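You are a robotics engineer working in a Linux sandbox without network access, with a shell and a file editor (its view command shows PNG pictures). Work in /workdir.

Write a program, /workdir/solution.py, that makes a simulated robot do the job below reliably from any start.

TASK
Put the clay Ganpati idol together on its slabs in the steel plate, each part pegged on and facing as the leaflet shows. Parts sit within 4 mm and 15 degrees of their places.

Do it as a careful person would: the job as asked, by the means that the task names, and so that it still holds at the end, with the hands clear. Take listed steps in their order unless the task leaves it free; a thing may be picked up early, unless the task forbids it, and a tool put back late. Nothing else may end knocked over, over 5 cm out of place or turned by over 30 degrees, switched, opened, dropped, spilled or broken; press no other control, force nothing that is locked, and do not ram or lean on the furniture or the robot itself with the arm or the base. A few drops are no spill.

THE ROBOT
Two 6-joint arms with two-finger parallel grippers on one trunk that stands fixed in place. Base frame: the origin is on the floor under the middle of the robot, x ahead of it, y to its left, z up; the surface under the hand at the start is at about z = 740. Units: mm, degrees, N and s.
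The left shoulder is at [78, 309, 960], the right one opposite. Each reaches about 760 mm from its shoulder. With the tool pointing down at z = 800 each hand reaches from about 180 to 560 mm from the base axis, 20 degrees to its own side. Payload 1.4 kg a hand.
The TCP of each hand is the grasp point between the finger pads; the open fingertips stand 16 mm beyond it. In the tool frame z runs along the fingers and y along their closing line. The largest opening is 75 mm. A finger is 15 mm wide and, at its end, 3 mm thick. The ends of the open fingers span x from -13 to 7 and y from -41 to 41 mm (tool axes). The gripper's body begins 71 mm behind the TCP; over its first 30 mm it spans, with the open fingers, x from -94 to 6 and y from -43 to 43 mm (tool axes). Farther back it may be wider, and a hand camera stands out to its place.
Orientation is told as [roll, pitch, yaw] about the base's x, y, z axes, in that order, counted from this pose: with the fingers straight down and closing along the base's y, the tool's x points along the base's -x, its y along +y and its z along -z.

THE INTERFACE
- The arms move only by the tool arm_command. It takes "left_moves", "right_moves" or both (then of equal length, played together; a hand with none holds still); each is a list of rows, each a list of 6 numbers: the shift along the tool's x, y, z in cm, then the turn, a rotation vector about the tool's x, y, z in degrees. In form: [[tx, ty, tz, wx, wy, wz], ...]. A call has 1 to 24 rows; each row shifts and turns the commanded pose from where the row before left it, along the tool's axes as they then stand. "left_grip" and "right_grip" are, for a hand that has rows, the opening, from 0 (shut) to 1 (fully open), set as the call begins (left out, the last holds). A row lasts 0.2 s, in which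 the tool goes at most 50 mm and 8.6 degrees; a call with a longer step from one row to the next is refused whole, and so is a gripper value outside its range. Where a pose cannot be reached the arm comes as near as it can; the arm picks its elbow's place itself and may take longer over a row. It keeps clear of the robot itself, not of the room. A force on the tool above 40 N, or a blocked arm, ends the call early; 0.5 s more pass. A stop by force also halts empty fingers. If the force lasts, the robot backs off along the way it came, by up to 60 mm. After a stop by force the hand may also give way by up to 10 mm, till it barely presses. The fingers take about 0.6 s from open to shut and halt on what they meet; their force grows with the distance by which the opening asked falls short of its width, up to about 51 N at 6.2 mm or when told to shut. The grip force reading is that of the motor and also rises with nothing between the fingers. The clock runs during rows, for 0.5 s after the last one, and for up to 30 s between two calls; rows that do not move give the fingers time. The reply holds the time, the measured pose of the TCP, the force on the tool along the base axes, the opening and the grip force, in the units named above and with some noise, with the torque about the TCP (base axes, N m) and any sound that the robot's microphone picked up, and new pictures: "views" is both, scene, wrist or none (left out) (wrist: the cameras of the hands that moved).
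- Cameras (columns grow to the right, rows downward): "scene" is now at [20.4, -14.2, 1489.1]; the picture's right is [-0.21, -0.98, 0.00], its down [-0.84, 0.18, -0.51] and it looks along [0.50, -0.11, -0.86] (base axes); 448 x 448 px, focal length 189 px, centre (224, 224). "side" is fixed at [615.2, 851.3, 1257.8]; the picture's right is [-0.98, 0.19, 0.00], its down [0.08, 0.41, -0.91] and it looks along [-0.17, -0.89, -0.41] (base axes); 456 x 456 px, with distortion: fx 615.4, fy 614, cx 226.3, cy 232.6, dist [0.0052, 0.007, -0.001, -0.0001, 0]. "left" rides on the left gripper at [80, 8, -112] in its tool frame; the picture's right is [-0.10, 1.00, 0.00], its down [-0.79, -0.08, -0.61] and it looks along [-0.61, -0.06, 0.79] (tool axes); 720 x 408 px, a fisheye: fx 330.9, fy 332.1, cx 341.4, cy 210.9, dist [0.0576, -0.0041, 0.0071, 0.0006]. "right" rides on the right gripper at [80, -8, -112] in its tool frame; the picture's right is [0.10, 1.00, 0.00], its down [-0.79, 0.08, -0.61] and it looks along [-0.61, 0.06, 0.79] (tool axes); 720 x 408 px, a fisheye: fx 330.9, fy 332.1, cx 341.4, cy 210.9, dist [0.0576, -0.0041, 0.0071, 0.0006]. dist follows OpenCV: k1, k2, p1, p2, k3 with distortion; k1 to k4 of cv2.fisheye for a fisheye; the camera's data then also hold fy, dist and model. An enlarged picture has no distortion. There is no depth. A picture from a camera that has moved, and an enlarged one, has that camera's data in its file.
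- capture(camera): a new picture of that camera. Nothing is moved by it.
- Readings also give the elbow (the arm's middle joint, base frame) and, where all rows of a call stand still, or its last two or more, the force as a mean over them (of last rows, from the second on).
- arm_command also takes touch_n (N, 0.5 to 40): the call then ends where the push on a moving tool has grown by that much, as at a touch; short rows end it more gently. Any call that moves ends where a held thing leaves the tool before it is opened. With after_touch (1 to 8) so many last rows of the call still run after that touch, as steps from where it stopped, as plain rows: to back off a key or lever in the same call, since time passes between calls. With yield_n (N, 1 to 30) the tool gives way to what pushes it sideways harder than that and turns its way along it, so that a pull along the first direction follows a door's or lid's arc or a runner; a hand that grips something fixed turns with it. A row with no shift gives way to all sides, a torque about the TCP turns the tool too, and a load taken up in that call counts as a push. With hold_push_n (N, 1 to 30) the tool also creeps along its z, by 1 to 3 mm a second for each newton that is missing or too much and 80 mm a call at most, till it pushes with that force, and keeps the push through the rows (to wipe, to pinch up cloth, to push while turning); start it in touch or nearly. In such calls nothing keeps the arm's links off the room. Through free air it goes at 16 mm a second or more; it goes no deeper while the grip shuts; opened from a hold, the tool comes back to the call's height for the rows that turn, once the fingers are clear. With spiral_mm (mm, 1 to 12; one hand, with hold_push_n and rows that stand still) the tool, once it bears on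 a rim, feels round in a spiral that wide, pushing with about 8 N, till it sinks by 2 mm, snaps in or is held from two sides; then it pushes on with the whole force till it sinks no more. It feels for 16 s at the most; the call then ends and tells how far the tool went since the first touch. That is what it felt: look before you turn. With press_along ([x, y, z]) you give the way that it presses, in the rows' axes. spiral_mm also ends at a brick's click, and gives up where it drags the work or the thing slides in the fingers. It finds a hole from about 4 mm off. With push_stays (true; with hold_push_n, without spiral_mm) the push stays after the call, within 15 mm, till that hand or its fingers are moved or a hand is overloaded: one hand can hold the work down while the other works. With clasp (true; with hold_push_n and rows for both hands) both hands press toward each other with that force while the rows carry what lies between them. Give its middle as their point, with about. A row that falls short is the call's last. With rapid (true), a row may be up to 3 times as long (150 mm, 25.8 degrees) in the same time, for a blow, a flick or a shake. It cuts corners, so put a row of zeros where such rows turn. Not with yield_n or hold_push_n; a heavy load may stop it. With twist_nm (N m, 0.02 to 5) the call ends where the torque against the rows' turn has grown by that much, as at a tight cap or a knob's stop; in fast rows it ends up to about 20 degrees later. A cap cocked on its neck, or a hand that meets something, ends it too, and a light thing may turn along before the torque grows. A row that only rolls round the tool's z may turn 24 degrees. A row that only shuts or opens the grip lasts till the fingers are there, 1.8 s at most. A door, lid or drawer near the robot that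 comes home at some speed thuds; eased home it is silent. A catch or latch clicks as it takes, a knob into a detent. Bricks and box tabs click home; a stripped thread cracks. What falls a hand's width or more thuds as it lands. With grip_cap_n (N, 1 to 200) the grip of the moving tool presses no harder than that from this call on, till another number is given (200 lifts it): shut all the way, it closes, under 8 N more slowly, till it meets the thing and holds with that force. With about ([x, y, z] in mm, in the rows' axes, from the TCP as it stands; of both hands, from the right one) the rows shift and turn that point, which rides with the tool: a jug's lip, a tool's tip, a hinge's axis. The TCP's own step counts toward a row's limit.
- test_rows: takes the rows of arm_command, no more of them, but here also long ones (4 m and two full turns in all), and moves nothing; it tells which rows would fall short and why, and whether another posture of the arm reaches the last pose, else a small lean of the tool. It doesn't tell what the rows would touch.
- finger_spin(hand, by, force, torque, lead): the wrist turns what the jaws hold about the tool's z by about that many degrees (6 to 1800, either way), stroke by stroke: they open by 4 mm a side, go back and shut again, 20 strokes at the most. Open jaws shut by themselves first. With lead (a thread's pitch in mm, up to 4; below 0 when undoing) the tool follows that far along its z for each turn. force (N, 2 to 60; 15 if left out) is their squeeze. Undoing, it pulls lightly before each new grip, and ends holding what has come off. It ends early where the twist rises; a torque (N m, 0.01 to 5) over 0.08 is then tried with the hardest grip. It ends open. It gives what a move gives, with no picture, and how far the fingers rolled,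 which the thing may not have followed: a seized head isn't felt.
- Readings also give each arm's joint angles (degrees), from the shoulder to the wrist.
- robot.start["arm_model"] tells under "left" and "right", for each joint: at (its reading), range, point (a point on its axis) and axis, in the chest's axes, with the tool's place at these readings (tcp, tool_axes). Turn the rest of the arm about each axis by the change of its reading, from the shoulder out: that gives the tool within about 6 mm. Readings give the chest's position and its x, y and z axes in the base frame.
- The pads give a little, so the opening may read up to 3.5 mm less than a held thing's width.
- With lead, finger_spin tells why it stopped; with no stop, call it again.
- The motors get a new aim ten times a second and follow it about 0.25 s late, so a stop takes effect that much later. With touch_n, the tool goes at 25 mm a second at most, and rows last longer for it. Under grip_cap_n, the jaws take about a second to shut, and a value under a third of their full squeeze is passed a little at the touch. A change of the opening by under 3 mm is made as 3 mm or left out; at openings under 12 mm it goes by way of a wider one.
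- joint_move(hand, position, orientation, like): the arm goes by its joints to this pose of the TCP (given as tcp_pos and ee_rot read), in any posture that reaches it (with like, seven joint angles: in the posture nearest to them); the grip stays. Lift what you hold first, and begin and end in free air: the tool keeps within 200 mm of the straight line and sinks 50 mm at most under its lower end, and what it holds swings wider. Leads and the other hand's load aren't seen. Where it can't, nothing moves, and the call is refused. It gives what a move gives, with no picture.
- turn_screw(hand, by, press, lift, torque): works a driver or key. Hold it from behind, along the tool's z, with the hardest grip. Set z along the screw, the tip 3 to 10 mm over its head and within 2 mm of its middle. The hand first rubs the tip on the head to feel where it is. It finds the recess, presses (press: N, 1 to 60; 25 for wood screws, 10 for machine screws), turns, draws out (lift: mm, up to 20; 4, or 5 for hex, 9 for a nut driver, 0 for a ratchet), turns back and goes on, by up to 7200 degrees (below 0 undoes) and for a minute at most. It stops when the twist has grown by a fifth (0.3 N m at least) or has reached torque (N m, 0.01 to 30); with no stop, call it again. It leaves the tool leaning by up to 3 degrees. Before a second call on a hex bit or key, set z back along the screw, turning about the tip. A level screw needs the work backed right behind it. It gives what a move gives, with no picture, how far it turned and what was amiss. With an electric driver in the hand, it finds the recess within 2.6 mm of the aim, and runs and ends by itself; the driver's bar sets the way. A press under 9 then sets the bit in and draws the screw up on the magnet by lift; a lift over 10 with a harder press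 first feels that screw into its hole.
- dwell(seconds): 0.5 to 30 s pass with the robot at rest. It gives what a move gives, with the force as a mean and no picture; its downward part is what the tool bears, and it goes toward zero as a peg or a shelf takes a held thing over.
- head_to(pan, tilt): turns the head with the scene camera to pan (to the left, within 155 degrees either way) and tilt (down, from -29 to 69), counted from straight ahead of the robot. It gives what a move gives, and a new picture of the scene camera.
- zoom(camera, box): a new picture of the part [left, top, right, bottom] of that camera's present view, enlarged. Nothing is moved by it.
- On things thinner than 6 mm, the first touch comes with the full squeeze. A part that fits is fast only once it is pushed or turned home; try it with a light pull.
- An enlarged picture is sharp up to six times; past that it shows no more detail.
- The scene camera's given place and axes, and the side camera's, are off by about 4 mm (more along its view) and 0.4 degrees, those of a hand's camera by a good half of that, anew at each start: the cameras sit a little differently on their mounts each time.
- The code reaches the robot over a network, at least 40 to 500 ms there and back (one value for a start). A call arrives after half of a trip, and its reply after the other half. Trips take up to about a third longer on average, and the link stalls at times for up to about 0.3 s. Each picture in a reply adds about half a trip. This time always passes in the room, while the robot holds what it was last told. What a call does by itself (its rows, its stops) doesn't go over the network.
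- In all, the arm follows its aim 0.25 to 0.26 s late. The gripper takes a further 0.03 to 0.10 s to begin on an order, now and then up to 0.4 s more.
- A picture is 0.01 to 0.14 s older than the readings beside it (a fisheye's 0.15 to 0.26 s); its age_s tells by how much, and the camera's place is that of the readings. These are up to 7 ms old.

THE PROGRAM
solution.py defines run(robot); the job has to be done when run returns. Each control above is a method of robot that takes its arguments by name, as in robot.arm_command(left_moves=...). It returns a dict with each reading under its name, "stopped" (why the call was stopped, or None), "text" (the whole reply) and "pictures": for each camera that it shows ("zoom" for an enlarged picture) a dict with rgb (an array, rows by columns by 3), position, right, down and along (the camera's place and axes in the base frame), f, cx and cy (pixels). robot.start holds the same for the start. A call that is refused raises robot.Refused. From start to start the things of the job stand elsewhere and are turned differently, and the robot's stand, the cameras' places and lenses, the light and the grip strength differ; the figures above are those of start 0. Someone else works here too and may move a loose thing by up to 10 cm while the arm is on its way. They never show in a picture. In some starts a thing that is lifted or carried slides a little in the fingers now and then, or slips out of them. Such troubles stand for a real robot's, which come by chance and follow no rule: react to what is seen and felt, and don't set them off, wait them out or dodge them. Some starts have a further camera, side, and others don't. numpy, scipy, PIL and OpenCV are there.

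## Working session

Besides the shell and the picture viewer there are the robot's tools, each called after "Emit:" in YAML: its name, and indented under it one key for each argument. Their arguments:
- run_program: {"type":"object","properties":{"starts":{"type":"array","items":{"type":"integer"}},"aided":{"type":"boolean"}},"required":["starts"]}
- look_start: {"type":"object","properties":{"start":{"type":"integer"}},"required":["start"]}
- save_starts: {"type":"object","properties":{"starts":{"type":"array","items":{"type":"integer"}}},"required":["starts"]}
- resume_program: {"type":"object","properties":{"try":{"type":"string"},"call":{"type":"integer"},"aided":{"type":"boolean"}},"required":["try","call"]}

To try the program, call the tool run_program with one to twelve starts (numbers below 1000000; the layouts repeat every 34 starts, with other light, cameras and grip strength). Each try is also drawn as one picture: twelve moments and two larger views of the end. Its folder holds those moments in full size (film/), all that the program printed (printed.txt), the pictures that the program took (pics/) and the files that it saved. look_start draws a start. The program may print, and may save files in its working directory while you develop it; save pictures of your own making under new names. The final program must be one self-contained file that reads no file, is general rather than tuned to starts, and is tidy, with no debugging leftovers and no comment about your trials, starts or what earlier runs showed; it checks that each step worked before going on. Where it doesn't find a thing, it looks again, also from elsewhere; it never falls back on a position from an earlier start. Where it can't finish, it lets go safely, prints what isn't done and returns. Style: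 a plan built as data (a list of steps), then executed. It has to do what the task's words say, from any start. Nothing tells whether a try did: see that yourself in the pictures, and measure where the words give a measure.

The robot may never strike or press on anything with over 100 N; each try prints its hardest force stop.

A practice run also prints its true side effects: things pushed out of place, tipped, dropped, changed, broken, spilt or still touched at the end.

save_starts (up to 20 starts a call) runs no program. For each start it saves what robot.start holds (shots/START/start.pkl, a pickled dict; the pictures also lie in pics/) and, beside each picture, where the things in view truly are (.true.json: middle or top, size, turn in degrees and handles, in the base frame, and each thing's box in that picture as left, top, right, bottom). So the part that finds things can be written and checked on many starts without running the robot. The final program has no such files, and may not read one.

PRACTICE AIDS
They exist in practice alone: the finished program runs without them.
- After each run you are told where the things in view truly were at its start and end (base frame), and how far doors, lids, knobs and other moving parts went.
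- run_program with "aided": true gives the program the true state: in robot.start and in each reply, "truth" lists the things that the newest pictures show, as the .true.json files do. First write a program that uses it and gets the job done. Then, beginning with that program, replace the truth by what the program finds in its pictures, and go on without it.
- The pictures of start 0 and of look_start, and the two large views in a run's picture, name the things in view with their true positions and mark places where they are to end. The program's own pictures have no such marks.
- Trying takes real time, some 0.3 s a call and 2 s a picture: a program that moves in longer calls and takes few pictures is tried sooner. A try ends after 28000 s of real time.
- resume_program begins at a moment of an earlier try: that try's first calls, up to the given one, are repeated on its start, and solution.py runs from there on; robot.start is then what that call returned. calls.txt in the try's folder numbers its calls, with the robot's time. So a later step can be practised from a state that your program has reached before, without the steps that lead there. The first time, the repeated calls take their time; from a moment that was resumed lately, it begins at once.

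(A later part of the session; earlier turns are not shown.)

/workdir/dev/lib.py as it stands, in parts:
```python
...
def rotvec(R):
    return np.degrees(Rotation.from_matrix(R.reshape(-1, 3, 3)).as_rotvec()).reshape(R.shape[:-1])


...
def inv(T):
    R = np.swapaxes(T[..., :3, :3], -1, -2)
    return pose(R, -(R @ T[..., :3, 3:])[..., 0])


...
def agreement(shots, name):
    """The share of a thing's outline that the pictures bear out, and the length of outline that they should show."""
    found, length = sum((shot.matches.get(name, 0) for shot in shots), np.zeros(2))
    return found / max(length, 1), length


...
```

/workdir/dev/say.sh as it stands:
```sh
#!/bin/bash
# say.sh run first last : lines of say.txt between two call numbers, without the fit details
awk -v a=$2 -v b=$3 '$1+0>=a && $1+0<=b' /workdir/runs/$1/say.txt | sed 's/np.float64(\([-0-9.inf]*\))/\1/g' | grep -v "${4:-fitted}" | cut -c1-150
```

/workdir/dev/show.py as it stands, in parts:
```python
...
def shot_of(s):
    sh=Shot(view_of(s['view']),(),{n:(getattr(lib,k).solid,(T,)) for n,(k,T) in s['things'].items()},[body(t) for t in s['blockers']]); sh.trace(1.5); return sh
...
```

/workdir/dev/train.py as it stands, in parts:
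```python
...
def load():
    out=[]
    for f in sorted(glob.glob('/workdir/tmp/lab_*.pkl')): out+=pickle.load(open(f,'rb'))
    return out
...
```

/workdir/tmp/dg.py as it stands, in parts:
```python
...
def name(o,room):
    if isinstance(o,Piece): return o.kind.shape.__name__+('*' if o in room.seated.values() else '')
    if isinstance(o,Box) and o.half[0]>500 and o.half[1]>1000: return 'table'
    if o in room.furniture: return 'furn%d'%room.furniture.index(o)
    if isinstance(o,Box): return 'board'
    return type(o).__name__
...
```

```bash
cd /workdir && n=$(grep -m1 "STATE halo" runs/020_start42/say.txt | cut -d' ' -f1); dev/say.sh 020_start42 $n 2300 | cut -c1-170; grep "AUDIT" runs/020_start42/say.txt | tail -3 | cut -c1-600
```

```text
1907 t2845 shares 0.84 0.89 [0.8 0.3]
1907 t2845 STATE halo cpu 336
1918 t2862 seen halo False 0.89 [-1.5 -1.4 -3.3]
1918 t2862 direct []
1918 t2862 detours left 0 []
1918 t2862 detours right 9 [(54.7, 'rest'), (25.7, 'rest'), (30.5, 'rest')]
1918 t2862 PICK halo right 47 55
1925 t2879 sighted 0.98 [-0.8 -0.7  0.2] [-0.3  0.2 -0. ]
1934 t2891 sighted 0.58 [ 0.6  2.2 -0. ] [ 0.1 -0.1 -0.1]
1941 t2903 gripped 46.5 46.2 19.4 [-1.3 -2.2 -0.8]
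1952 t2924 STOPPED stopped in row 4 (right hand): the held thing left the tool; the commanded pose is now the measured one
1953 t2925 STOPPED stopped in row 1 (right hand): the held thing left the tool; the commanded pose is now the measured one
1953 t2925 TROUBLE halo the right arm stopped in row 4 (right hand): the held thing left the tool; the commanded pose is now the measured one
1957 t2929 STATE halo cpu 347
1982 t2963 AUDIT right bolster 0.96 [0.3 2.5]; left bolster 0.87 [0.4 0.6]; belly 0.78 [0.5 0.8]; right leg 0.88 [1.4 3. ]; left leg 0.81 [1.1 1.5]; m
1982 t2963 STATE halo cpu 352
1990 t2977 seen halo False 0.87 [ 30.3   2.3 -71.3]
1990 t2977 direct []
1990 t2977 detours left 0 []
1990 t2977 detours right 48 [(42.9, 'rest'), (22.3, 'pass')]
1990 t2977 PICK halo right 16 62
1999 t2999 sighted 0.76 [ 0.9  1.  -0.6] [ 0.   0.1 -0.2]
2006 t3008 sighted 0.75 [-0.3  0.1  0.2] [0.1 0.  0. ]
2012 t3018 gripped 15.8 19.1 17.0 [ 7.1 -0.5  9.6]
2020 t3032 load 14 0.73 [ -4.1 -21.    5.6] [14.2 -1.7 -4.7] 15.8
2020 t3032 STATE halo cpu 364
2020 t3032 onward [(43.4, 'rest'), (9.9, 'pass')]
2031 t3046 load 14 0.5 [ 2.7  0.1 -2. ] [-0.7  0.9 -0.6] 15.8
2037 t3054 sighted 0.76 [-1.6 -6.6 -6.5] [-1.1  0.2  0.2]
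2042 t3061 sighted 0.73 [-0.7  1.4  0.8] [ 0.2  0.4 -0.1]
2049 t3071 sighted 0.74 [-0.5 -2.  -0.1] [-0.1  0.3 -0.2]
2058 t3085 gripped 10.2 8.9 19.8 [-0.5 -0.  -1.1]
2068 t3098 load 14 0.67 [-2.   0.1  4.4] [  0.3 -10.   -1.1] 8.9
2068 t3098 STATE halo cpu 368
2068 t3098 onward [(2.5, 'seat')]
2080 t3118 load 14 0.72 [ 1.3 -0.  -0.7] [0.  2.6 0.3] 8.9
2090 t3130 shares 0.78 0.94 [35.9 10.8  4.6]
2099 t3143 shares 0.78 0.91 [15.9  1.6  0.4]
2109 t3163 lowered 11.98
2112 t3164 shares 0.72 0.89 [12.   2.8  0.7]
2122 t3179 shares 0.73 0.91 [15.2  3.6  0.9]
2128 t3193 lowered 10.98
2132 t3195 shares 0.7 0.91 [11.2  3.   0.4]
2140 t3207 shares 0.77 0.9 [19.   0.7  0.6]
2149 t3228 lowered 11.03
2153 t3230 shares 0.69 0.91 [11.3  4.4  1.1]
2162 t3247 shares 0.77 0.89 [17.5  1.4  0.3]
2172 t3270 lowered 10.21
2176 t3272 shares 0.64 0.89 [11.2  3.3  0.7]
2184 t3285 shares 0.77 0.87 [16.8  2.3  0.7]
2190 t3301 lowered 10.68
2193 t3302 shares 0.67 0.92 [11.2  4.2  1.3]
2204 t3319 shares 0.79 0.9 [19.5  0.1  0.4]
2213 t3343 lowered 10.94
2216 t3344 shares 0.72 0.9 [11.1  4.7  0.7]
2223 t3359 TROUBLE halo it does not go onto its peg
2225 t3361 STATE halo cpu 397
2240 t3379 AUDIT right bolster 0.51 [ 0.5 27.2]; left bolster 0.94 [0.5 0.4]; belly 0.65 [0.4 0.9]; right leg 0.52 [1.2 2.9]; left leg 0.86 [1.  1.5];
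2240 t3379 TROUBLE right bolster unseated False
2240 t3379 STATE right bolster cpu 401
2240 t3379 onward [(45.8, 'rest'), (17.0, 'rest'), (23.3, 'rest')]
2248 t3394 load 14 0.66 [-0.5 -0.2  0.4] [-0.1 -4.8 -0.1] 8.9
2254 t3406 put down 2.71
2261 t3418 STATE right bolster cpu 402
2275 t3435 seen bolster True 0.92 [ 0.2 -0.2  0.4]
2275 t3435 direct []
2275 t3435 detours left 0 []
2275 t3435 detours right 0 []
2275 t3435 TROUBLE right bolster there is no way to take it
2277 t3447 STATE right bolster cpu 412
2294 t3468 seen bolster True 0.85 [ 0.4 -0.6  0.3]
2294 t3468 direct []
2294 t3468 detours left 0 []
2294 t3468 detours right 0 []
2294 t3468 TROUBLE right bolster there is no way to take it
2296 t3479 STATE right bolster cpu 422
1368 t2022 AUDIT trunk 0.84 [3.7 4.8];
1982 t2963 AUDIT right bolster 0.96 [0.3 2.5]; left bolster 0.87 [0.4 0.6]; belly 0.78 [0.5 0.8]; right leg 0.88 [1.4 3. ]; left leg 0.81 [1.1 1.5]; mouse 0.71 [0.4 4.4]; chest 0.80 [1.8 1.5]; blessing arm 0.89 [1.2 0.4]; open-handed arm 0.90 [1.5 1.7]; head 0.92 [3.7 6. ]; trunk 0.88 [3.9 4.8]; right ear 0.88 [3.8 6.3]; left ear 0.90 [2.3 6.2]; crown 0.79 [2.2 0.3]; modak 0.75 [1.4 1.5];
2240 t3379 AUDIT right bolster 0.51 [ 0.5 27.2]; left bolster 0.94 [0.5 0.4]; belly 0.65 [0.4 0.9]; right leg 0.52 [1.2 2.9]; left leg 0.86 [1.  1.5]; mouse 0.58 [0.5 4.8]; chest 0.65 [1.7 1.4]; blessing arm 0.67 [1.3 0.6]; open-handed arm 0.90 [1.6 1.6]; head 0.78 [3.6 6.4]; trunk 0.61 [3.7 5.9]; right ear 0.84 [3.4 6.8]; left ear 0.87 [2.5 6.4]; crown 0.66 [1.8 0.8]; modak 0.79 [1.2 1.1];
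```

```bash
cd /workdir && cat src/60_arm.py
```

```text
# ======================================================================== driving one arm

STILL = [0.0] * 6
FRICTION = np.array([0.19, 0.4, 0.26, 0.22, 0.25, 0.25])
SOFTNESS = np.array([0.46, 0.46, 0.4, 4.6, 4.0, 4.0])
CLAY_DENSITY = 1.8e-6
PARKED = np.array([100, -10, 105, 75, 0, 0.0])


def stations_along(poses, mm):
    """Poses, a row apart, that lead through the given ones at so many mm a row, easing in and out."""
    poses = np.array(poses)
    steps = inv(poses[:-1]) @ poses[1:]
    way = np.cumsum(np.r_[0, np.maximum(norm(steps[:, :3, 3]) / mm, norm(rotvec(steps[:, :3, :3])) / min(7.8, mm / 4))])
    for count in itertools.count(1):
        speeds = np.minimum(0.4 * np.minimum(np.arange(count) + 1, count - np.arange(count)), 1)
        if speeds.sum() >= way[-1]:
            places = np.interp(np.cumsum(speeds[:-1]) / speeds.sum() * way[-1], way, np.arange(len(poses)))
            return [*(between(poses[int(at)], poses[int(at) + 1], at % 1) for at in places), poses[-1]]


def rows_to(aim, stations):
    """The rows that lead from an aim through stations, rounded as the robot takes them, and the aim they end at."""
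    rows = []
    for station in stations:
        step = inv(aim) @ station
        rows.append(np.round(np.r_[step[:3, 3] / 10, rotvec(step[:3, :3])], 2))
        aim = aim @ pose(turn(rows[-1][3:]), 10 * rows[-1][:3])
    return [row.tolist() for row in rows], aim


class Arm:
    """One arm, moved in true joint angles and true poses.

    aim is the pose that its motors were last told, load the piece that it holds, told in the tool's axes."""

    def __init__(self, robot, hand):
        self.robot, self.hand = robot, hand
        self.lens = View.of(robot.start['pictures'][hand])
        self.aim, self.aim_known = read_pose(robot.start, hand), False
        self.model = ArmModel(hand, inv(self.aim) @ self.lens.T)
        self.other, self.load, self.barred = None, None, np.zeros((0, 6))
        self.note(robot.start)

    def note(self, reply):
        self.reply, self.motors = reply, ik(self.hand, read_pose(reply, self.hand))[0]
        self.gap = reply[self.hand + '_finger_gap']
        self.force = np.array(reply.get(self.hand + '_mean force', reply[self.hand + '_ft_force']))
        return reply

    @property
    def lag(self):
        return ik(self.hand, self.aim)[0] - self.motors

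    @property
    def posture(self):
        return self.motors + sag(self.hand, self.motors) + backlash(self.lag)

    @property
    def q(self):
        return self.posture + self.model.zeros

    @property
    def tool(self):
        return self.model.tool(self.q)

    @property
    def held(self):
        return Piece(self.load.kind, self.tool @ self.load.T)

    def solve(self, T):
        """True joint angles for tool poses, and their margin from the limits and from postures that were refused."""
        q, margin = self.model.solve(T)
        return q, np.minimum(margin, norm(q[..., None, :] - self.barred).min(-1, initial=100) - 8)

    def leeway(self, q, gap, obstacles, fine=True, load=None):
        """How far the fingers and a load keep from obstacles; gaps count the less the farther up the arm they lie."""
        links, fingers = self.model.links(q), finger_balls(gap, fine)
        if load:
            fingers = np.r_[fingers, carried(load.T, balls_round(load.solid, load.radius / 40 if fine else 6))]
        return np.min([clearance(obstacles, carried(links[6], fingers), ROOMY),
                       clearance(obstacles, carried(links[6], wrist_balls(fine)), 2 * ROOMY + 5) / 2 - 2.2,
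                       clearance(obstacles, link_balls(links), 3 * ROOMY + 6) / 3 - 2], 0)

    def allowed(self, q):
        """Whether the hand keeps off the robot's body and its own upper arm."""
        links = self.model.links(q)
        hand = carried(links[6], np.r_[finger_balls(60, False), wrist_balls(False)])
        upper_arm = limb(apply(inv(links[1]), hand[..., :3]), (0, 0, 0, 38), (0, 0, 264, 38))
        return (np.minimum(robot_body(hand[..., :3]), upper_arm) > hand[..., 3]).all(-1)

    def obstacles(self, T=None):
        """What the other arm has to keep clear of, as this one stands or with its tool at T; the load comes last."""
        links = self.model.links(self.q if T is None else self.model.solve(T)[0])
        return [Balls(np.r_[link_balls(links), carried(links[6], WRIST_MOTORS)] + [0, 0, 0, 20]),
                *hand_bodies(links[6], self.gap),
                *([Piece(self.load.kind, links[6] @ self.load.T)] if self.load else [])]

    def call(self, rows, grip=None, **options):
        if grip is not None:
            options[self.hand + '_grip'] = float(np.clip(grip / 75, 0, 1))
        return self.note(self.robot.arm_command(**{self.hand + '_moves': rows}, **options))

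    def wait(self, rows=3, **options):
        return self.call([STILL] * rows, **options)

    def recover_aim(self):
        """After a stop the robot keeps an aim of its own; telling it the pose that it has makes the aim known."""
        if not self.aim_known:
            reply = self.wait(1)
            try:
                self.note(self.robot.joint_move(hand=self.hand, position=reply[self.hand + '_tcp_pos'],
                                                orientation=reply[self.hand + '_ee_rot']))
            except self.robot.Refused:
                return
            self.aim, self.aim_known = read_pose(reply, self.hand), True

    def send(self, aims, mm=40, test=False):
        """Leads the motors' aim through the poses; a stop on the way is a trouble."""
        stations = stations_along([self.aim, *aims], mm)
        for first in range(0, len(stations), 24):
            rows, aim = rows_to(self.aim, stations[first:first + 24])
            if test:
                self.test(rows, stations[first:first + 24])
            reply = self.call(rows)
            if reply['stopped'] or 'out of reach' in reply['text']:
                self.aim, self.aim_known = fk(self.hand, self.motors), False
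                if reply['stopped']:
                    self.wait(6, grip=0 if self.load else None)
                    raise Upset(f'the {self.hand} arm {reply["stopped"]}')
                raise OutOfReach(f'the {self.hand} arm fell short')
            self.aim = aim

    def test(self, rows, stations):
        """Raises OutOfReach, and bars that posture from now on, if one of the rows would fall short."""
        text = self.robot.test_rows(**{self.hand + '_moves': rows})['text']
        if 'every row is in reach' not in text:
            number = re.search(r'row (\d+)', text)
            motors = ik(self.hand, stations[min(int(number[1]), len(rows)) - 1 if number else -1])[0]
            self.barred = np.r_[self.barred, [motors + sag(self.hand, motors) + self.model.zeros]]
            raise OutOfReach(f'the {self.hand} arm cannot go that way')

    def aim_for(self, q, lead=0.0):
        """The aim that brings the arm to true joint angles, although its soft joints give way to a load."""
        motors = self.model.motors(q) + lead
        if self.load:
            weight = 6, apply(self.load.T, self.load.solid.centroid), CLAY_DENSITY * self.load.solid.volume
            motors -= SOFTNESS * gravity(self.hand, motors, [weight])
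        return fk(self.hand, np.clip(motors, LIMITS[:, 0] + 0.4, LIMITS[:, 1] - 0.4))

    def follow(self, path, mm):
        """Goes through true joint angles (n, 6)."""
        self.send(self.aim_for(np.asarray(path)), mm, test=True)

    def steer(self, T, mm=14, since=None, bias=0.0):
        """A straight step to a true pose. The aim leads each joint that is to move by what its friction takes."""
        q = self.model.solve(T)[0]
        lead = FRICTION * np.tanh(3 * (q - (self.q if since is None else since)) / FRICTION)
        self.send([self.aim_for(q, lead + bias)], mm)

    def creep(self, goal, way, step, within=np.inf, guided=0.0, give=3.5):
        """Goes along a line to a goal in short steps, till it trails by give; tells how far short of it the tool is.

        It gets within so many mm of the line before the goal, or before a last stretch on which something guides it."""
        def on_line(short):
            return shifted(goal, -short * way)

        told, bias, waits = (goal - self.tool)[:3, 3] @ way, np.zeros(6), 0
        for count in range(60):
            off = (goal - self.tool)[:3, 3]
            left, aside = off @ way, norm(np.cross(off, way))
            keep('creep', left, aside, left - told, self.force)  # dev
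            free = left > guided - 1 or not guided
            linger = free and left < guided + 1 and aside > within and waits < 5
            if left - told > give:
                self.steer(shifted(self.tool, 0.5 * way), 2, self.model.solve(shifted(self.tool, 0.5 * way))[0])
                break
            if left < 0.7 and not linger:
                break
            if count and free:
                bias += 0.2 * (self.model.solve(on_line(left))[0] - self.q)
            since = None if free else self.model.solve(on_line(told))[0]
            waits += linger
            told -= 0 if linger else min(step, left - guided if left > guided + 1 else left)
            self.steer(on_line(told), max(step / 2, 1), since, bias)
        return left

    def settle(self):
        """Waits till the arm is at rest."""
        for _ in range(4):
            before = self.tool
            self.wait(2)
            if norm((self.tool - before)[:3, 3]) < 0.6:
                break

    def look(self, centre, radius, scale=None):
        """An enlarged picture of a ball round a point, at so many pixels a mm if that is given."""
        view = enlarge(self.robot, self.hand, self.lens.at(self.tool @ self.model.mount), centre, radius)
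        self.motors = ik(self.hand, view.T @ inv(self.model.nominal_mount))[0]
        view = view.at(self.tool @ self.model.mount)
        view.hand = self.hand
        view.hidden_by = hand_bodies(self.tool, self.gap)[1:] + hand_bodies(self.other.tool, self.other.gap)
        return view.facing(centre, radius, scale) if scale else view


def enlarge(robot, camera, lens, centre, radius):
    height, width = lens.rgb.shape[:2]
    uv = lens.project(centre)
    half = int(np.clip(radius * lens.scale(centre), width / 12, height / 2))
    left, top = (int(np.clip(middle - half, 0, size - 2 * half)) for middle, size in zip(uv, (width, height)))
    return View.of(robot.zoom(camera=camera, box=[left, top, left + 2 * half, top + 2 * half])['pictures']['zoom'])
```

```bash
cd /workdir && python dev/show.py 020_start42 2080 2099 2112 2153 2020 && python dev/show.py 020_start42 c 2099 2110; grep "fitted" runs/020_start42/say.txt | awk '$1>=2090 && $1<=2160' | cut -c1-200
```

```text
2099 16.9 2.085838796946917 0.0 [-0.8  0.1 -2.3]
2100 12.7 2.4566630301396644 -2.0 [-1.5  0.8 -2. ]
2101 13.0 2.3952638250988043 0.5 [0.1 0.4 1.4]
2102 13.2 2.1089445778640057 0.7 [-0.8 -0.9 -2.6]
2103 13.2 2.1042739389183915 0.7 [-1.1  0.2 -2.1]
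2104 13.3 2.229798838552792 0.8 [-1.4 -0.5 -1.2]
2105 13.2 2.357578031476064 0.7 [-1.6 -0.7 -1.6]
2106 12.5 2.1759683489053536 -0.0 [-0.5 -1.2 -1.1]
2107 12.7 1.903913119938079 2.4 [-0.3 -0.4  0.2]
2108 13.0 2.2208885404467424 4.9 [-0.1 -1.   0.9]
2090 t3130 fitted idol [-0.2  0.3 -0.  -1.  -3.  -0.1] cam [-1.4 -2.1 -0.7] ('load', array([ 0.1,  1.6,  0.2, -2.1, -0.9,  0.7]))
2099 t3143 fitted idol [-0.2  0.2 -0.2  0.2  1.5 -0. ] cam [-0.9 -0.6 -0.6] ('load', array([ 0. ,  0.1,  0. , -0.1, -0. ,  0.6]))
2112 t3164 fitted idol [ 0.1 -0.1 -0.  -0.6 -0.  -0.3] cam [-1.5 -0.9 -1.1] ('load', array([ 0.1,  0.4, -0.2, -0.1,  0.1, -0.6]))
2122 t3179 fitted idol [ 0.   0.1 -0.1 -0.2 -0.1  0.1] cam [-1.7 -0.8 -0.9] ('load', array([-0.1, -0.3,  0.1,  0.4, -0. , -0.3]))
2132 t3195 fitted idol [ 0.  -0.1 -0.   0.1 -0.2 -0.1] cam [-1.7 -0.8 -0.9] ('load', array([ 0.1,  0.7,  0. , -0. ,  0. , -0.2]))
2140 t3207 fitted idol [-0.1  0.2 -0.1  0.8  0.7  0.5] cam [-0.9  0.1 -0.3] ('load', array([-0.2,  0.3,  0.1,  0. , -0.1,  0.8]))
2153 t3230 fitted idol [ 0.2 -0.2 -0.  -1.3 -0.8 -0.3] cam [-2.1 -0.8 -0.7] ('load', array([ 0.1,  0.1, -0.1,  0.2,  0.2, -0.6]))
```

View /workdir/tmp/a.png

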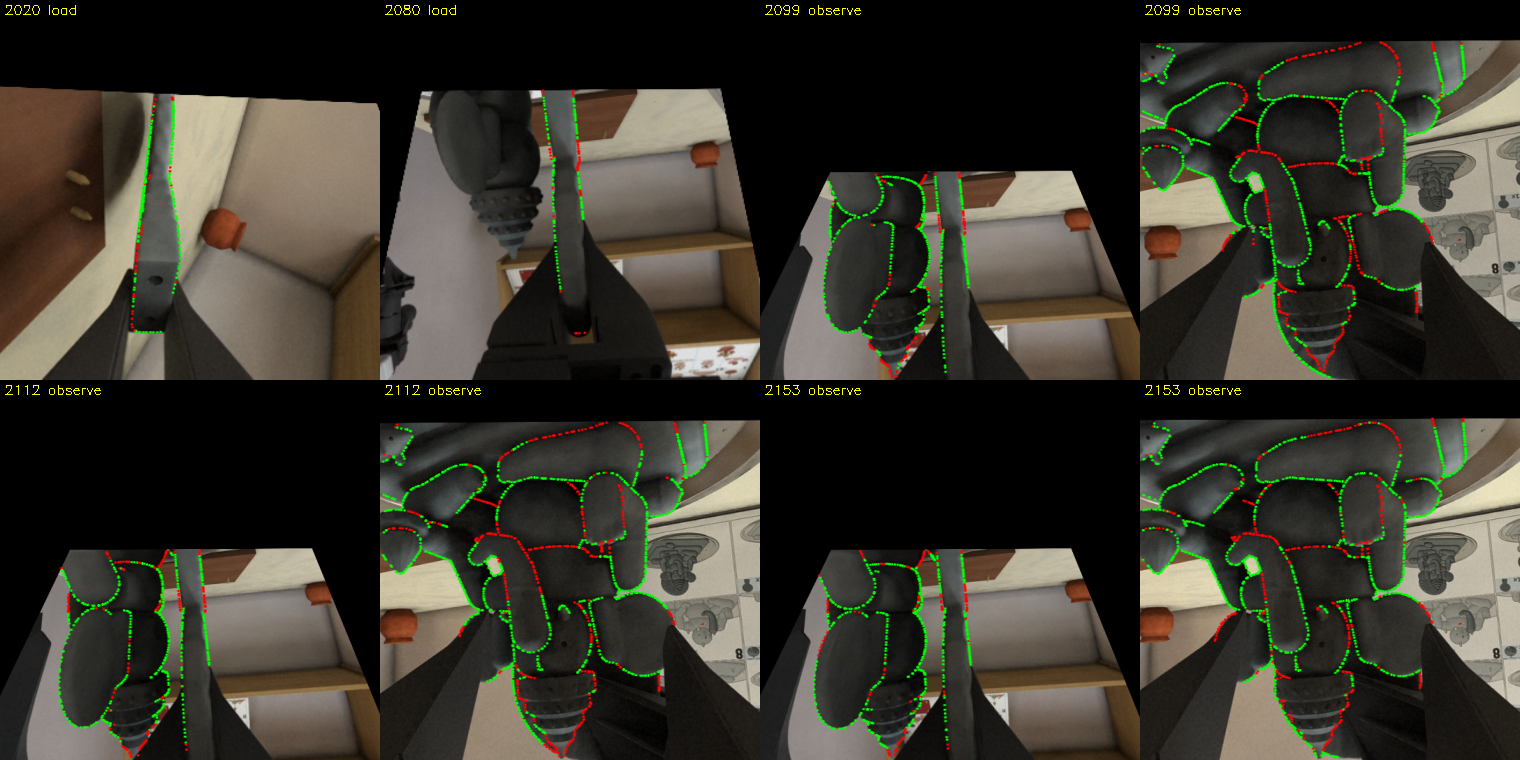

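```bash
cd /workdir && n=$(grep -m1 "STATE left ear" runs/020_start44/say.txt | cut -d' ' -f1); dev/say.sh 020_start44 $n 2800 "fitted\|detours\|STATE" | cut -c1-130 | head -130
```

```text
1421 t2190 shares 0.77 0.86 [2.6 4.5]
1433 t2205 seen ear True 0.9 [-1.5 -1.4 -0.1]
1433 t2205 direct []
1433 t2205 PICK ear left 36 12
1440 t2228 sighted 0.96 [-0.4  0.5 -0.2] [-0.4  0.2  0.4]
1445 t2235 sighted 0.96 [0.4 0.5 0.2] [-0.4  0.3  0.2]
1451 t2246 gripped 35.6 35.2 16.1 [0.6 0.6 0.3]
1459 t2257 load 1 0.97 [-0.6 -1.4  0.1] [-0.6  0.1  0.5] 35.2
1459 t2257 onward [(33.5, 'rest'), (7.5, 'pass')]
1467 t2271 load 1 0.96 [-0.5  1.2 -0.1] [0.4 0.3 1.6] 35.2
1476 t2283 sighted 0.64 [2.3 3.  5.5] [-1.2 -0.9 -0.1]
1485 t2300 sighted 0.12 [0.1 0.  0.1] [-0.3 -0.2 -0. ]
1485 t2300 TROUBLE left ear it is not where it was seen
1487 t2303 onward [(33.5, 'rest'), (7.1, 'pass')]
1497 t2318 load 1 0.98 [-0.1 -0.3  0.2] [-0.3 -0.7 -0.6] 35.2
1506 t2330 sighted 0.96 [0.6 3.1 4. ] [-0.3 -0.9 -1.1]
1517 t2349 sighted 0.41 [-1.5 -0.4  1.4] [-0.3 -0.5 -0.2]
1517 t2349 TROUBLE left ear it is not where it was seen
1519 t2352 onward [(33.5, 'rest'), (7.4, 'pass')]
1527 t2364 load 1 0.98 [ 0.3 -0.1 -0.1] [0.2 0.7 0.8] 35.2
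1536 t2377 sighted 0.97 [-0.1  0.6  6.7] [-0.6 -0.8 -0.9]
1543 t2390 sighted 0.7 [0.6 0.4 0.4] [-0.2 -0.6 -0.2]
1549 t2399 sighted 0.35 [ 0.1 -0.1 -0.6] [-0.1 -0.4 -0.1]
1554 t2408 TROUBLE left ear it is not where it was seen
1556 t2410 onward [(33.5, 'rest'), (6.9, 'pass')]
1565 t2425 load 1 0.98 [0.1 0.1 0.2] [-0.2 -0.9  0.5] 35.2
1574 t2436 sighted 0.95 [1.6 1.7 4.5] [-1.  -0.9 -0.4]
1584 t2453 sighted 0.62 [-0.7 -0.9 -1.6] [ 0.4 -0.4 -0.1]
1590 t2462 sighted 0.28 [-0.3 -0.   0.3] [-0.2 -0.3  0. ]
1596 t2472 TROUBLE left ear it is not where it was seen
1598 t2474 onward [(33.5, 'rest'), (7.0, 'pass')]
1608 t2489 load 1 0.98 [ 0.  -0.4  0.6] [-0.2 -0.5 -0.5] 34.8
1617 t2503 sighted 0.95 [1.1 3.5 5. ] [-0.7 -1.2 -0.9]
1624 t2514 sighted 0.56 [-0.7 -0.3  1.5] [-0.1 -0.3 -0.2]
1629 t2520 sighted 0.12 [-0.3 -0.3  0.1] [ 0.1  0.1 -0. ]
1634 t2530 TROUBLE left ear it is not where it was seen
1636 t2532 onward [(33.5, 'rest'), (7.2, 'pass')]
1644 t2546 load 1 0.99 [ 0.3  1.1 -0.5] [-0.   1.5  1.3] 34.8
1651 t2556 sighted 0.89 [2.7 1.8 2.2] [-1.4 -0.4  1.3]
1659 t2571 sighted 0.91 [-0.1 -0.6  0.2] [ 0.2 -0.4  0.3]
1665 t2579 sighted 0.84 [ 0.6 -0.8 -0.2] [-0.  -0.  -0.1]
1671 t2589 gripped 5.0 6.0 24.2 [ 1.4  0.3 -0.4]
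1680 t2602 load 1 0.99 [ 0.4  0.4 -0.9] [ 0.5  1.1 -1.1] 6.0
1680 t2602 onward [(0.4, 'seat')]
1691 t2617 load 1 0.99 [0.4 0.1 0.5] [-0.1  0.2 -1.2] 6.0
1703 t2631 shares 0.81 0.88 [40.5  2.2  2.4]
1711 t2641 shares 0.75 0.84 [20.   1.2  0.8]
1722 t2661 lowered -0.6
1725 t2662 shares 0.7 0.78 [-0.4  1.1  0.9]
1735 t2676 shares 0.76 0.81 [1.9 5.4]
1748 t2692 seen crown False 0.92 [-1.   1.2  0. ]
1748 t2692 direct [(6.6, 'right')]
1748 t2692 PICK crown right 43 49
1757 t2708 sighted 0.73 [-0.1  1.4 -0.1] [-0.1 -0.  -0. ]
1764 t2718 sighted 0.81 [-0.7 -0.4  0.1] [-0.2 -0.   0.1]
1772 t2731 gripped 43.4 41.6 16.0 [-1.  -0.5 -1.8]
1779 t2740 load 14 0.67 [-0.4  0.6  0.7] [-0.3 -2.9 -0. ] 41.6
1779 t2740 onward [(0.8, 'seat')]
1791 t2759 load 1 0.82 [0.  0.2 0.5] [0.6 0.6 0.3] 41.6
1800 t2772 shares 0.77 0.89 [37.   1.1  2. ]
1807 t2781 shares 0.82 0.92 [17.   1.7  0.3]
1817 t2799 lowered 12.83
1820 t2801 shares 0.83 0.91 [12.9  3.6  0.7]
1826 t2809 shares 0.81 0.91 [18.5  0.8  0.6]
1843 t2839 lowered 0.34
1846 t2840 shares 0.84 0.9 [0.2 1.2 0.7]
1855 t2852 shares 0.76 0.9 [0.9 1.4]
1866 t2869 seen modak True 0.89 [ 0.1 -0.  -0.6]
1866 t2869 direct [(4.1, 'right')]
1866 t2869 PICK modak right 19 13
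1871 t2883 sighted 0.79 [-0.4 -0.9 -0.8] [ 0.4 -0.7  0.2]
1876 t2890 sighted 0.7 [ 0.4 -0.   0.4] [ 0.5 -1.2  0.4]
1883 t2902 gripped 19.1 17.6 17.5 [ 0.8 -3.4  5. ]
1889 t2911 load 1 0.86 [5.5 0.7 3.8] [-0.7 -3.5 -0.5] 17.6
1889 t2911 onward [(0.6, 'seat')]
1895 t2920 load 1 0.97 [-0.8  0.4  0.3] [ -0.8 -12.    0.2] 17.6
1903 t2928 shares 0.78 0.77 [38.8  4.2 16.4]
1912 t2941 shares 0.89 0.84 [15.7  1.4  4.2]
1923 t2965 lowered 3.63
1926 t2966 shares 0.84 0.78 [3.9 2.2 3.2]
1934 t2979 shares 0.87 0.75 [17.6  0.9  0.6]
1943 t2997 lowered 6.53
1946 t2998 shares 0.88 0.6 [8.1 1.  1.5]
1952 t3007 shares 0.83 0.8 [16.9  1.3  2.1]
1961 t3025 lowered 3.24
1964 t3026 shares 0.85 0.83 [3.3 1.7 0.8]
1973 t3039 shares 0.87 0.8 [17.6  0.8  0.3]
1982 t3059 lowered 6.01
1985 t3060 shares 0.9 0.58 [7.8 3.4 1.5]
1992 t3070 shares 0.82 0.77 [17.3  1.2  2.8]
2001 t3090 lowered 6.36
2004 t3091 shares 0.83 0.46 [8.1 2.9 1.6]
2011 t3101 shares 0.83 0.79 [15.7  0.7  1.9]
2021 t3121 lowered 0.39
2024 t3122 shares 0.72 0.24 [1.8 5.2 2.9]
2029 t3132 TROUBLE modak the open-handed arm cannot be made out
2046 t3153 AUDIT right bolster 0.91 [0.3 0.5]; left bolster 0.86 [0.7 1.3]; belly 0.85 [0.7 0.7]; right leg 0.91 [0.1 0.8]; left l
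2046 t3153 TROUBLE left ear unseated True
2046 t3153 onward [(33.0, 'rest'), (13.9, 'rest'), (6.7, 'rest')]
2058 t3182 load 1 0.99 [-1.   0.8  0.6] [-1.4 -3.5  0.7] 17.2
2068 t3201 put down 1.95
2087 t3226 seen ear False 0.53 [ 48.2 -20.8 -89.2]
2087 t3226 seen modak False 0.35 [-3.5  0.9  3.6]
2113 t3270 seen ear False 0.1 [ 22.9   1.1 -12.2]
2113 t3270 seen ear False 0.22 [0.5 0.1 0.4]
2121 t3287 seen ear False 0.06 [10.4  9.   2.2]
2137 t3318 seen halo False 0.82 [ 0.2  1.1 -0.6]
2250 t3492 seen modak False 0.11 [-0.4  0.6 -1.8]
2261 t3507 seen ear False 0.41 [-22.4 -41.2   1.2]
2269 t3521 seen modak False 0.24 [-29.1  -9.3  -6.4]
2269 t3521 seen ear False 0.03 [-12.9 -45.3   0.7]
2378 t3670 seen modak True 0.98 [-1.8 -3.2 -0.2]
2390 t3686 seen halo True 0.78 [-0.3 -0.2  0.1]
2410 t3714 seen ear False 0.28 [ 3.  17.5  1.9]
2418 t3728 seen ear False 0.31 [-16.3  26.3  -9.4]
2508 t3850 seen halo True 0.72 [ 0.   0.3 -1. ]
2518 t3864 seen modak True 1.0 [-1.7  1.2  0.1]
2677 t4084 seen modak False 0.09 [-10.4  31.5  -0.7]
2729 t4161 seen ear False 0.17 [-1.3 10.7 -2.6]
2742 t4180 seen ear False 0.25 [ -6.6 -24.6   1. ]
2754 t4199 TROUBLE left ear it is nowhere to be seen
2756 t4203 END cpu 489
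```

```bash
cd /workdir && python dev/show.py 020_start44 1485 1549 1903 1926 1946 2024; python dev/show.py 020_start44 c 1876 1883;python dev/show.py 020_start44 c 1912 1923
```

```text
1876 17.4 1.550940500499175 0.0 [-0.3 -0.4  0.2]
1877 11.7 0.6790028948660907 -0.7 [-1.3  1.1 -0.9]
1878 6.6 1.8439579038253309 -0.8 [-1.5  0.5  0.1]
1879 4.1 0.7634996984128066 1.7 [-1.4  1.8  1.7]
1880 3.5 0.48712244102741614 5.2 [-1.5  2.1  7. ]
1883 8.0 0.0 0.0 [-0.2 -0.2  0.7]
1912 17.0 3.0408564567392933 0.0 [ 0.6 -0.3  0.1]
1913 15.4 0.8067334258201523 0.5 [-1.1  1.5 -0.5]
1914 12.8 1.0406505202285017 0.1 [ 0.  -0.3 -0.3]
1915 12.1 0.8621713116508185 -0.5 [ 0.2  0.7 -0.2]
1916 12.0 0.5488639410126164 -0.7 [ 0.   0.3 -0.2]
1917 9.7 0.4841145439777645 -0.7 [ 0.1 -0.2  0.6]
1918 8.1 0.7515935310338849 -0.1 [-1.1  1.6  0.6]
1919 7.8 1.136859927519726 1.7 [-0.1 -0.1  2.3]
1920 5.8 0.808984370099316 2.0 [ 0.2 -0.3  1.9]
1921 5.1 0.16102832889033844 3.5 [0.2 1.1 2.2]
1922 4.6 0.5695302623301273 5.2 [-0.9 -0.9  3.4]
```

View /workdir/tmp/a.png

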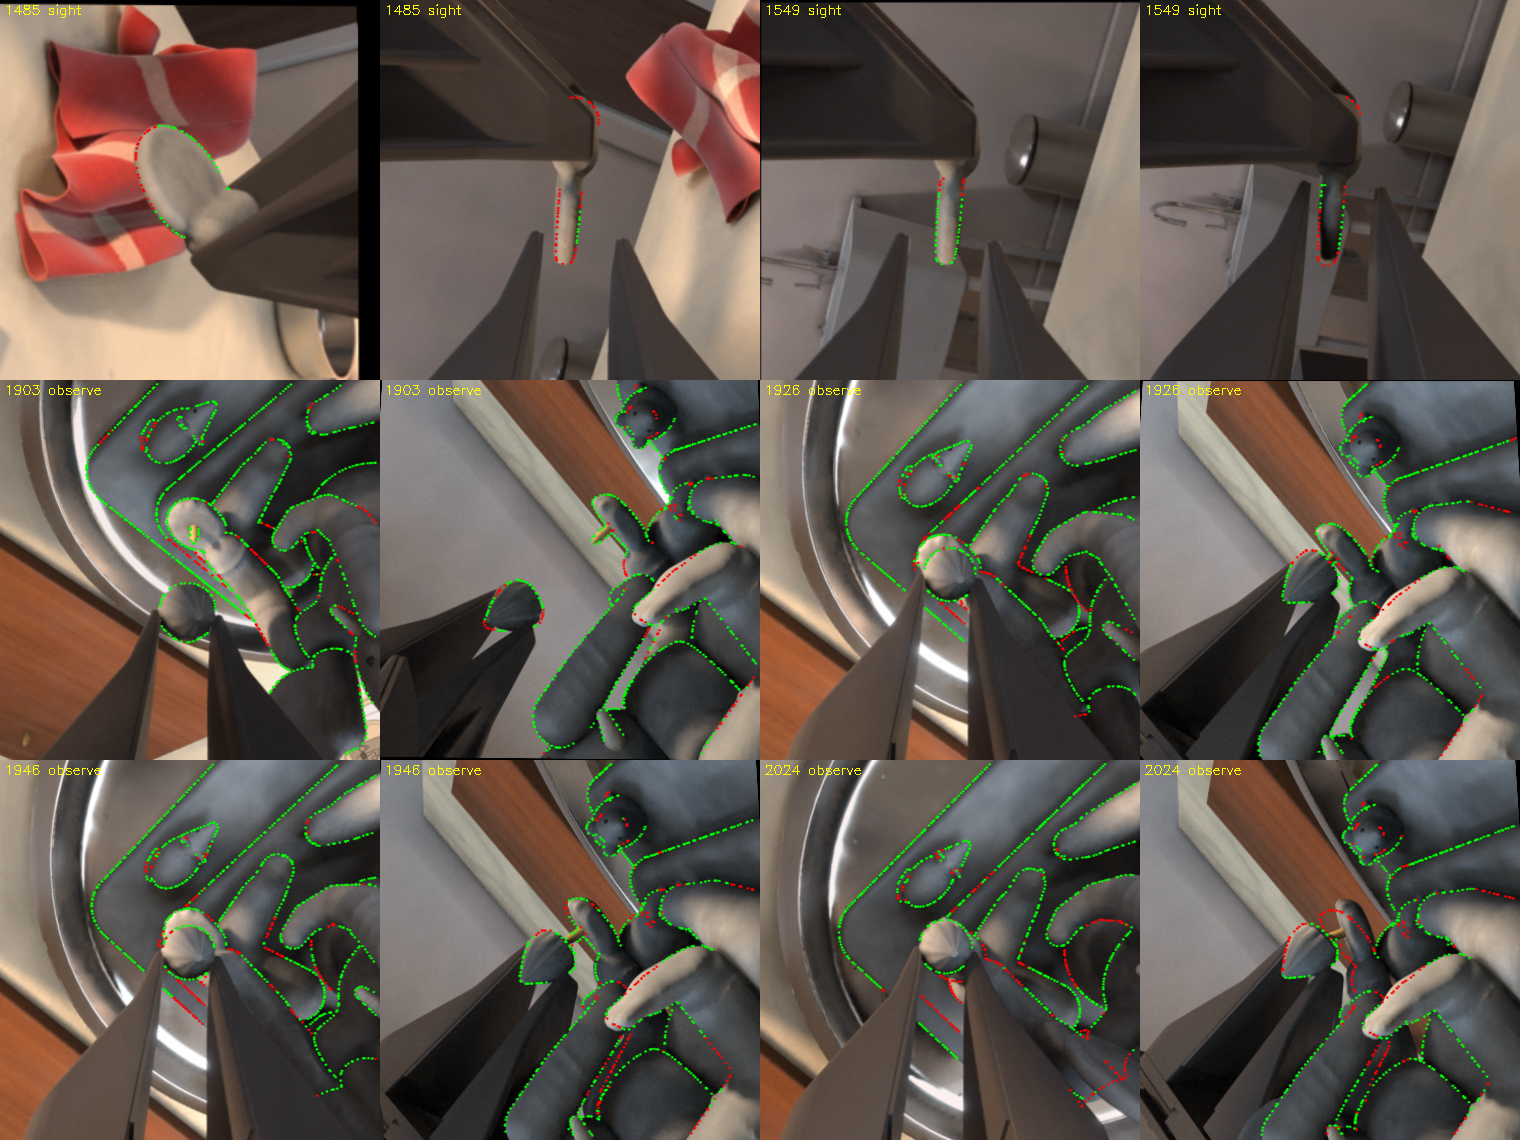

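```bash
cd /workdir && cat > dev/track.py <<'EOF'
"""track.py run a b name...: share and pose of seated parts in the observe shots"""
import sys; sys.path.insert(0,'/workdir/dev')
from show import *
np.set_printoptions(precision=1,suppress=True)
for e in load('/workdir/runs/'+sys.argv[1]):
    if e['_name']=='observe' and int(sys.argv[2])<=e['_n']<=int(sys.argv[3]):
        S=[shot_of(s) for s in e['shots']]; B=e['shots'][0]['things']['slabs'][1]; o=''
        for n in sys.argv[4:]:
            if n in S[0].things:
                T=inv(B)@e['shots'][0]['things'][n][1]; o+=' | %s %.2f/%d %s %s'%(n[:9],*agreement(S,n),T[:3,3],rotvec(T[:3,:3]))
        print(e['_n'],o)
EOF
python dev/track.py 020_start44 1735 2046 "left ear" "open-handed arm"; python dev/show.py 020_start44 1855 1903 1934 2011 2046
```

```text
1735  | left ear 0.00/0 [ 47.2  11.6 120.8] [-1.8  5.   0.5] | open-hand 0.00/0 [ 49.5 -17.1  73. ] [-0.3  0.5 -0.2]
1800  | left ear 0.00/0 [ 47.3  11.5 120.6] [-1.5  5.5  0.7] | open-hand 0.00/0 [ 49.5 -17.   73. ] [-0.2  0.6 -0. ]
1807  | left ear 0.00/0 [ 47.4  11.6 120.6] [-1.5  5.7  0.6] | open-hand 0.00/0 [ 49.6 -17.1  73. ] [-0.1  0.8 -0.3]
1820  | left ear 0.00/0 [ 47.5  11.9 120.5] [-2.   6.1  0.3] | open-hand 0.00/0 [ 49.7 -17.2  72.9] [ 0.   0.9 -0.7]
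1826  | left ear 0.00/0 [ 47.6  12.1 120.5] [-2.3  6.3  0.2] | open-hand 0.00/0 [ 49.7 -17.3  72.8] [ 0.   0.9 -0.5]
1846  | left ear 0.00/0 [ 47.6  12.4 120.5] [-2.5  6.2  1.4] | open-hand 0.00/0 [ 49.7 -17.3  72.9] [-0.1  0.8 -0.5]
1855  | left ear 0.00/0 [ 47.6  12.3 120.5] [-2.5  6.4  0.5] | open-hand 0.00/0 [ 49.8 -17.3  72.9] [-0.1  0.9 -0.1]
1903  | left ear 0.00/0 [ 47.6  12.5 120.4] [-2.5  6.7  1.2] | open-hand 0.00/0 [ 49.5 -17.3  72.8] [-0.1  0.4 -0.1]
1912  | left ear 0.00/0 [ 47.5  12.5 120.4] [-2.4  6.7  1. ] | open-hand 0.00/0 [ 49.6 -17.1  72.7] [-0.2  0.  -0.6]
1926  | left ear 0.00/0 [ 47.4  12.4 120.3] [-2.3  6.7  0.9] | open-hand 0.00/0 [ 50.6 -17.   72.8] [-0.6  0.3  2.1]
1934  | left ear 0.00/0 [ 47.2  12.4 120.4] [-2.4  6.7  0.1] | open-hand 0.00/0 [ 50.8 -17.2  72.7] [-0.3  0.3  2. ]
1946  | left ear 0.00/0 [ 47.2  12.6 120.5] [-2.5  6.7  0.2] | open-hand 0.00/0 [ 51.1 -18.3  72.2] [1.4 0.3 1.1]
1952  | left ear 0.00/0 [ 47.2  12.5 120.5] [-2.5  6.7 -0.3] | open-hand 0.00/0 [ 50.9 -17.6  72.6] [-0.1 -0.1  2. ]
1964  | left ear 0.00/0 [ 47.   12.5 120.5] [-2.5  6.7 -0.7] | open-hand 0.00/0 [ 51.3 -17.2  72.7] [-0.6 -0.   3.7]
1973  | left ear 0.00/0 [ 47.1  11.6 120.4] [-2.4  7.2 -3.9] | open-hand 0.00/0 [ 51.4 -17.1  72.9] [-0.8 -0.1  4.2]
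1985  | left ear 0.00/0 [ 47.   11.6 120.5] [-2.4  7.3 -4.5] | open-hand 0.00/0 [ 51.4 -18.2  72.4] [ 1.1 -0.1  2.4]
1992  | left ear 0.00/0 [ 47.1  11.6 120.5] [-2.5  7.3 -4.7] | open-hand 0.00/0 [ 51.1 -17.5  72.6] [ 0.  -0.8  3. ]
2004  | left ear 0.00/0 [ 46.9  11.5 120.4] [-2.4  7.3 -4.8] | open-hand 0.00/0 [ 51.2 -18.5  72.3] [ 1.8 -0.7  2.2]
2011  | left ear 0.00/0 [ 47.   11.5 120.4] [-2.4  7.3 -4.7] | open-hand 0.00/0 [ 50.9 -17.6  72.6] [ 0.4 -1.2  2.7]
2024  | left ear 0.00/0 [ 47.   11.5 120.4] [-2.4  7.3 -4.5] | open-hand 0.00/0 [ 50.9 -17.7  72.4] [ 0.7 -1.2  3.1]
2046  | left ear 0.00/0 [ 44.9  10.2 120.7] [-0.5  5.1 -8.2] | open-hand 0.00/0 [ 51.2 -18.4  72.9] [0.3 0.7 3.7]
```

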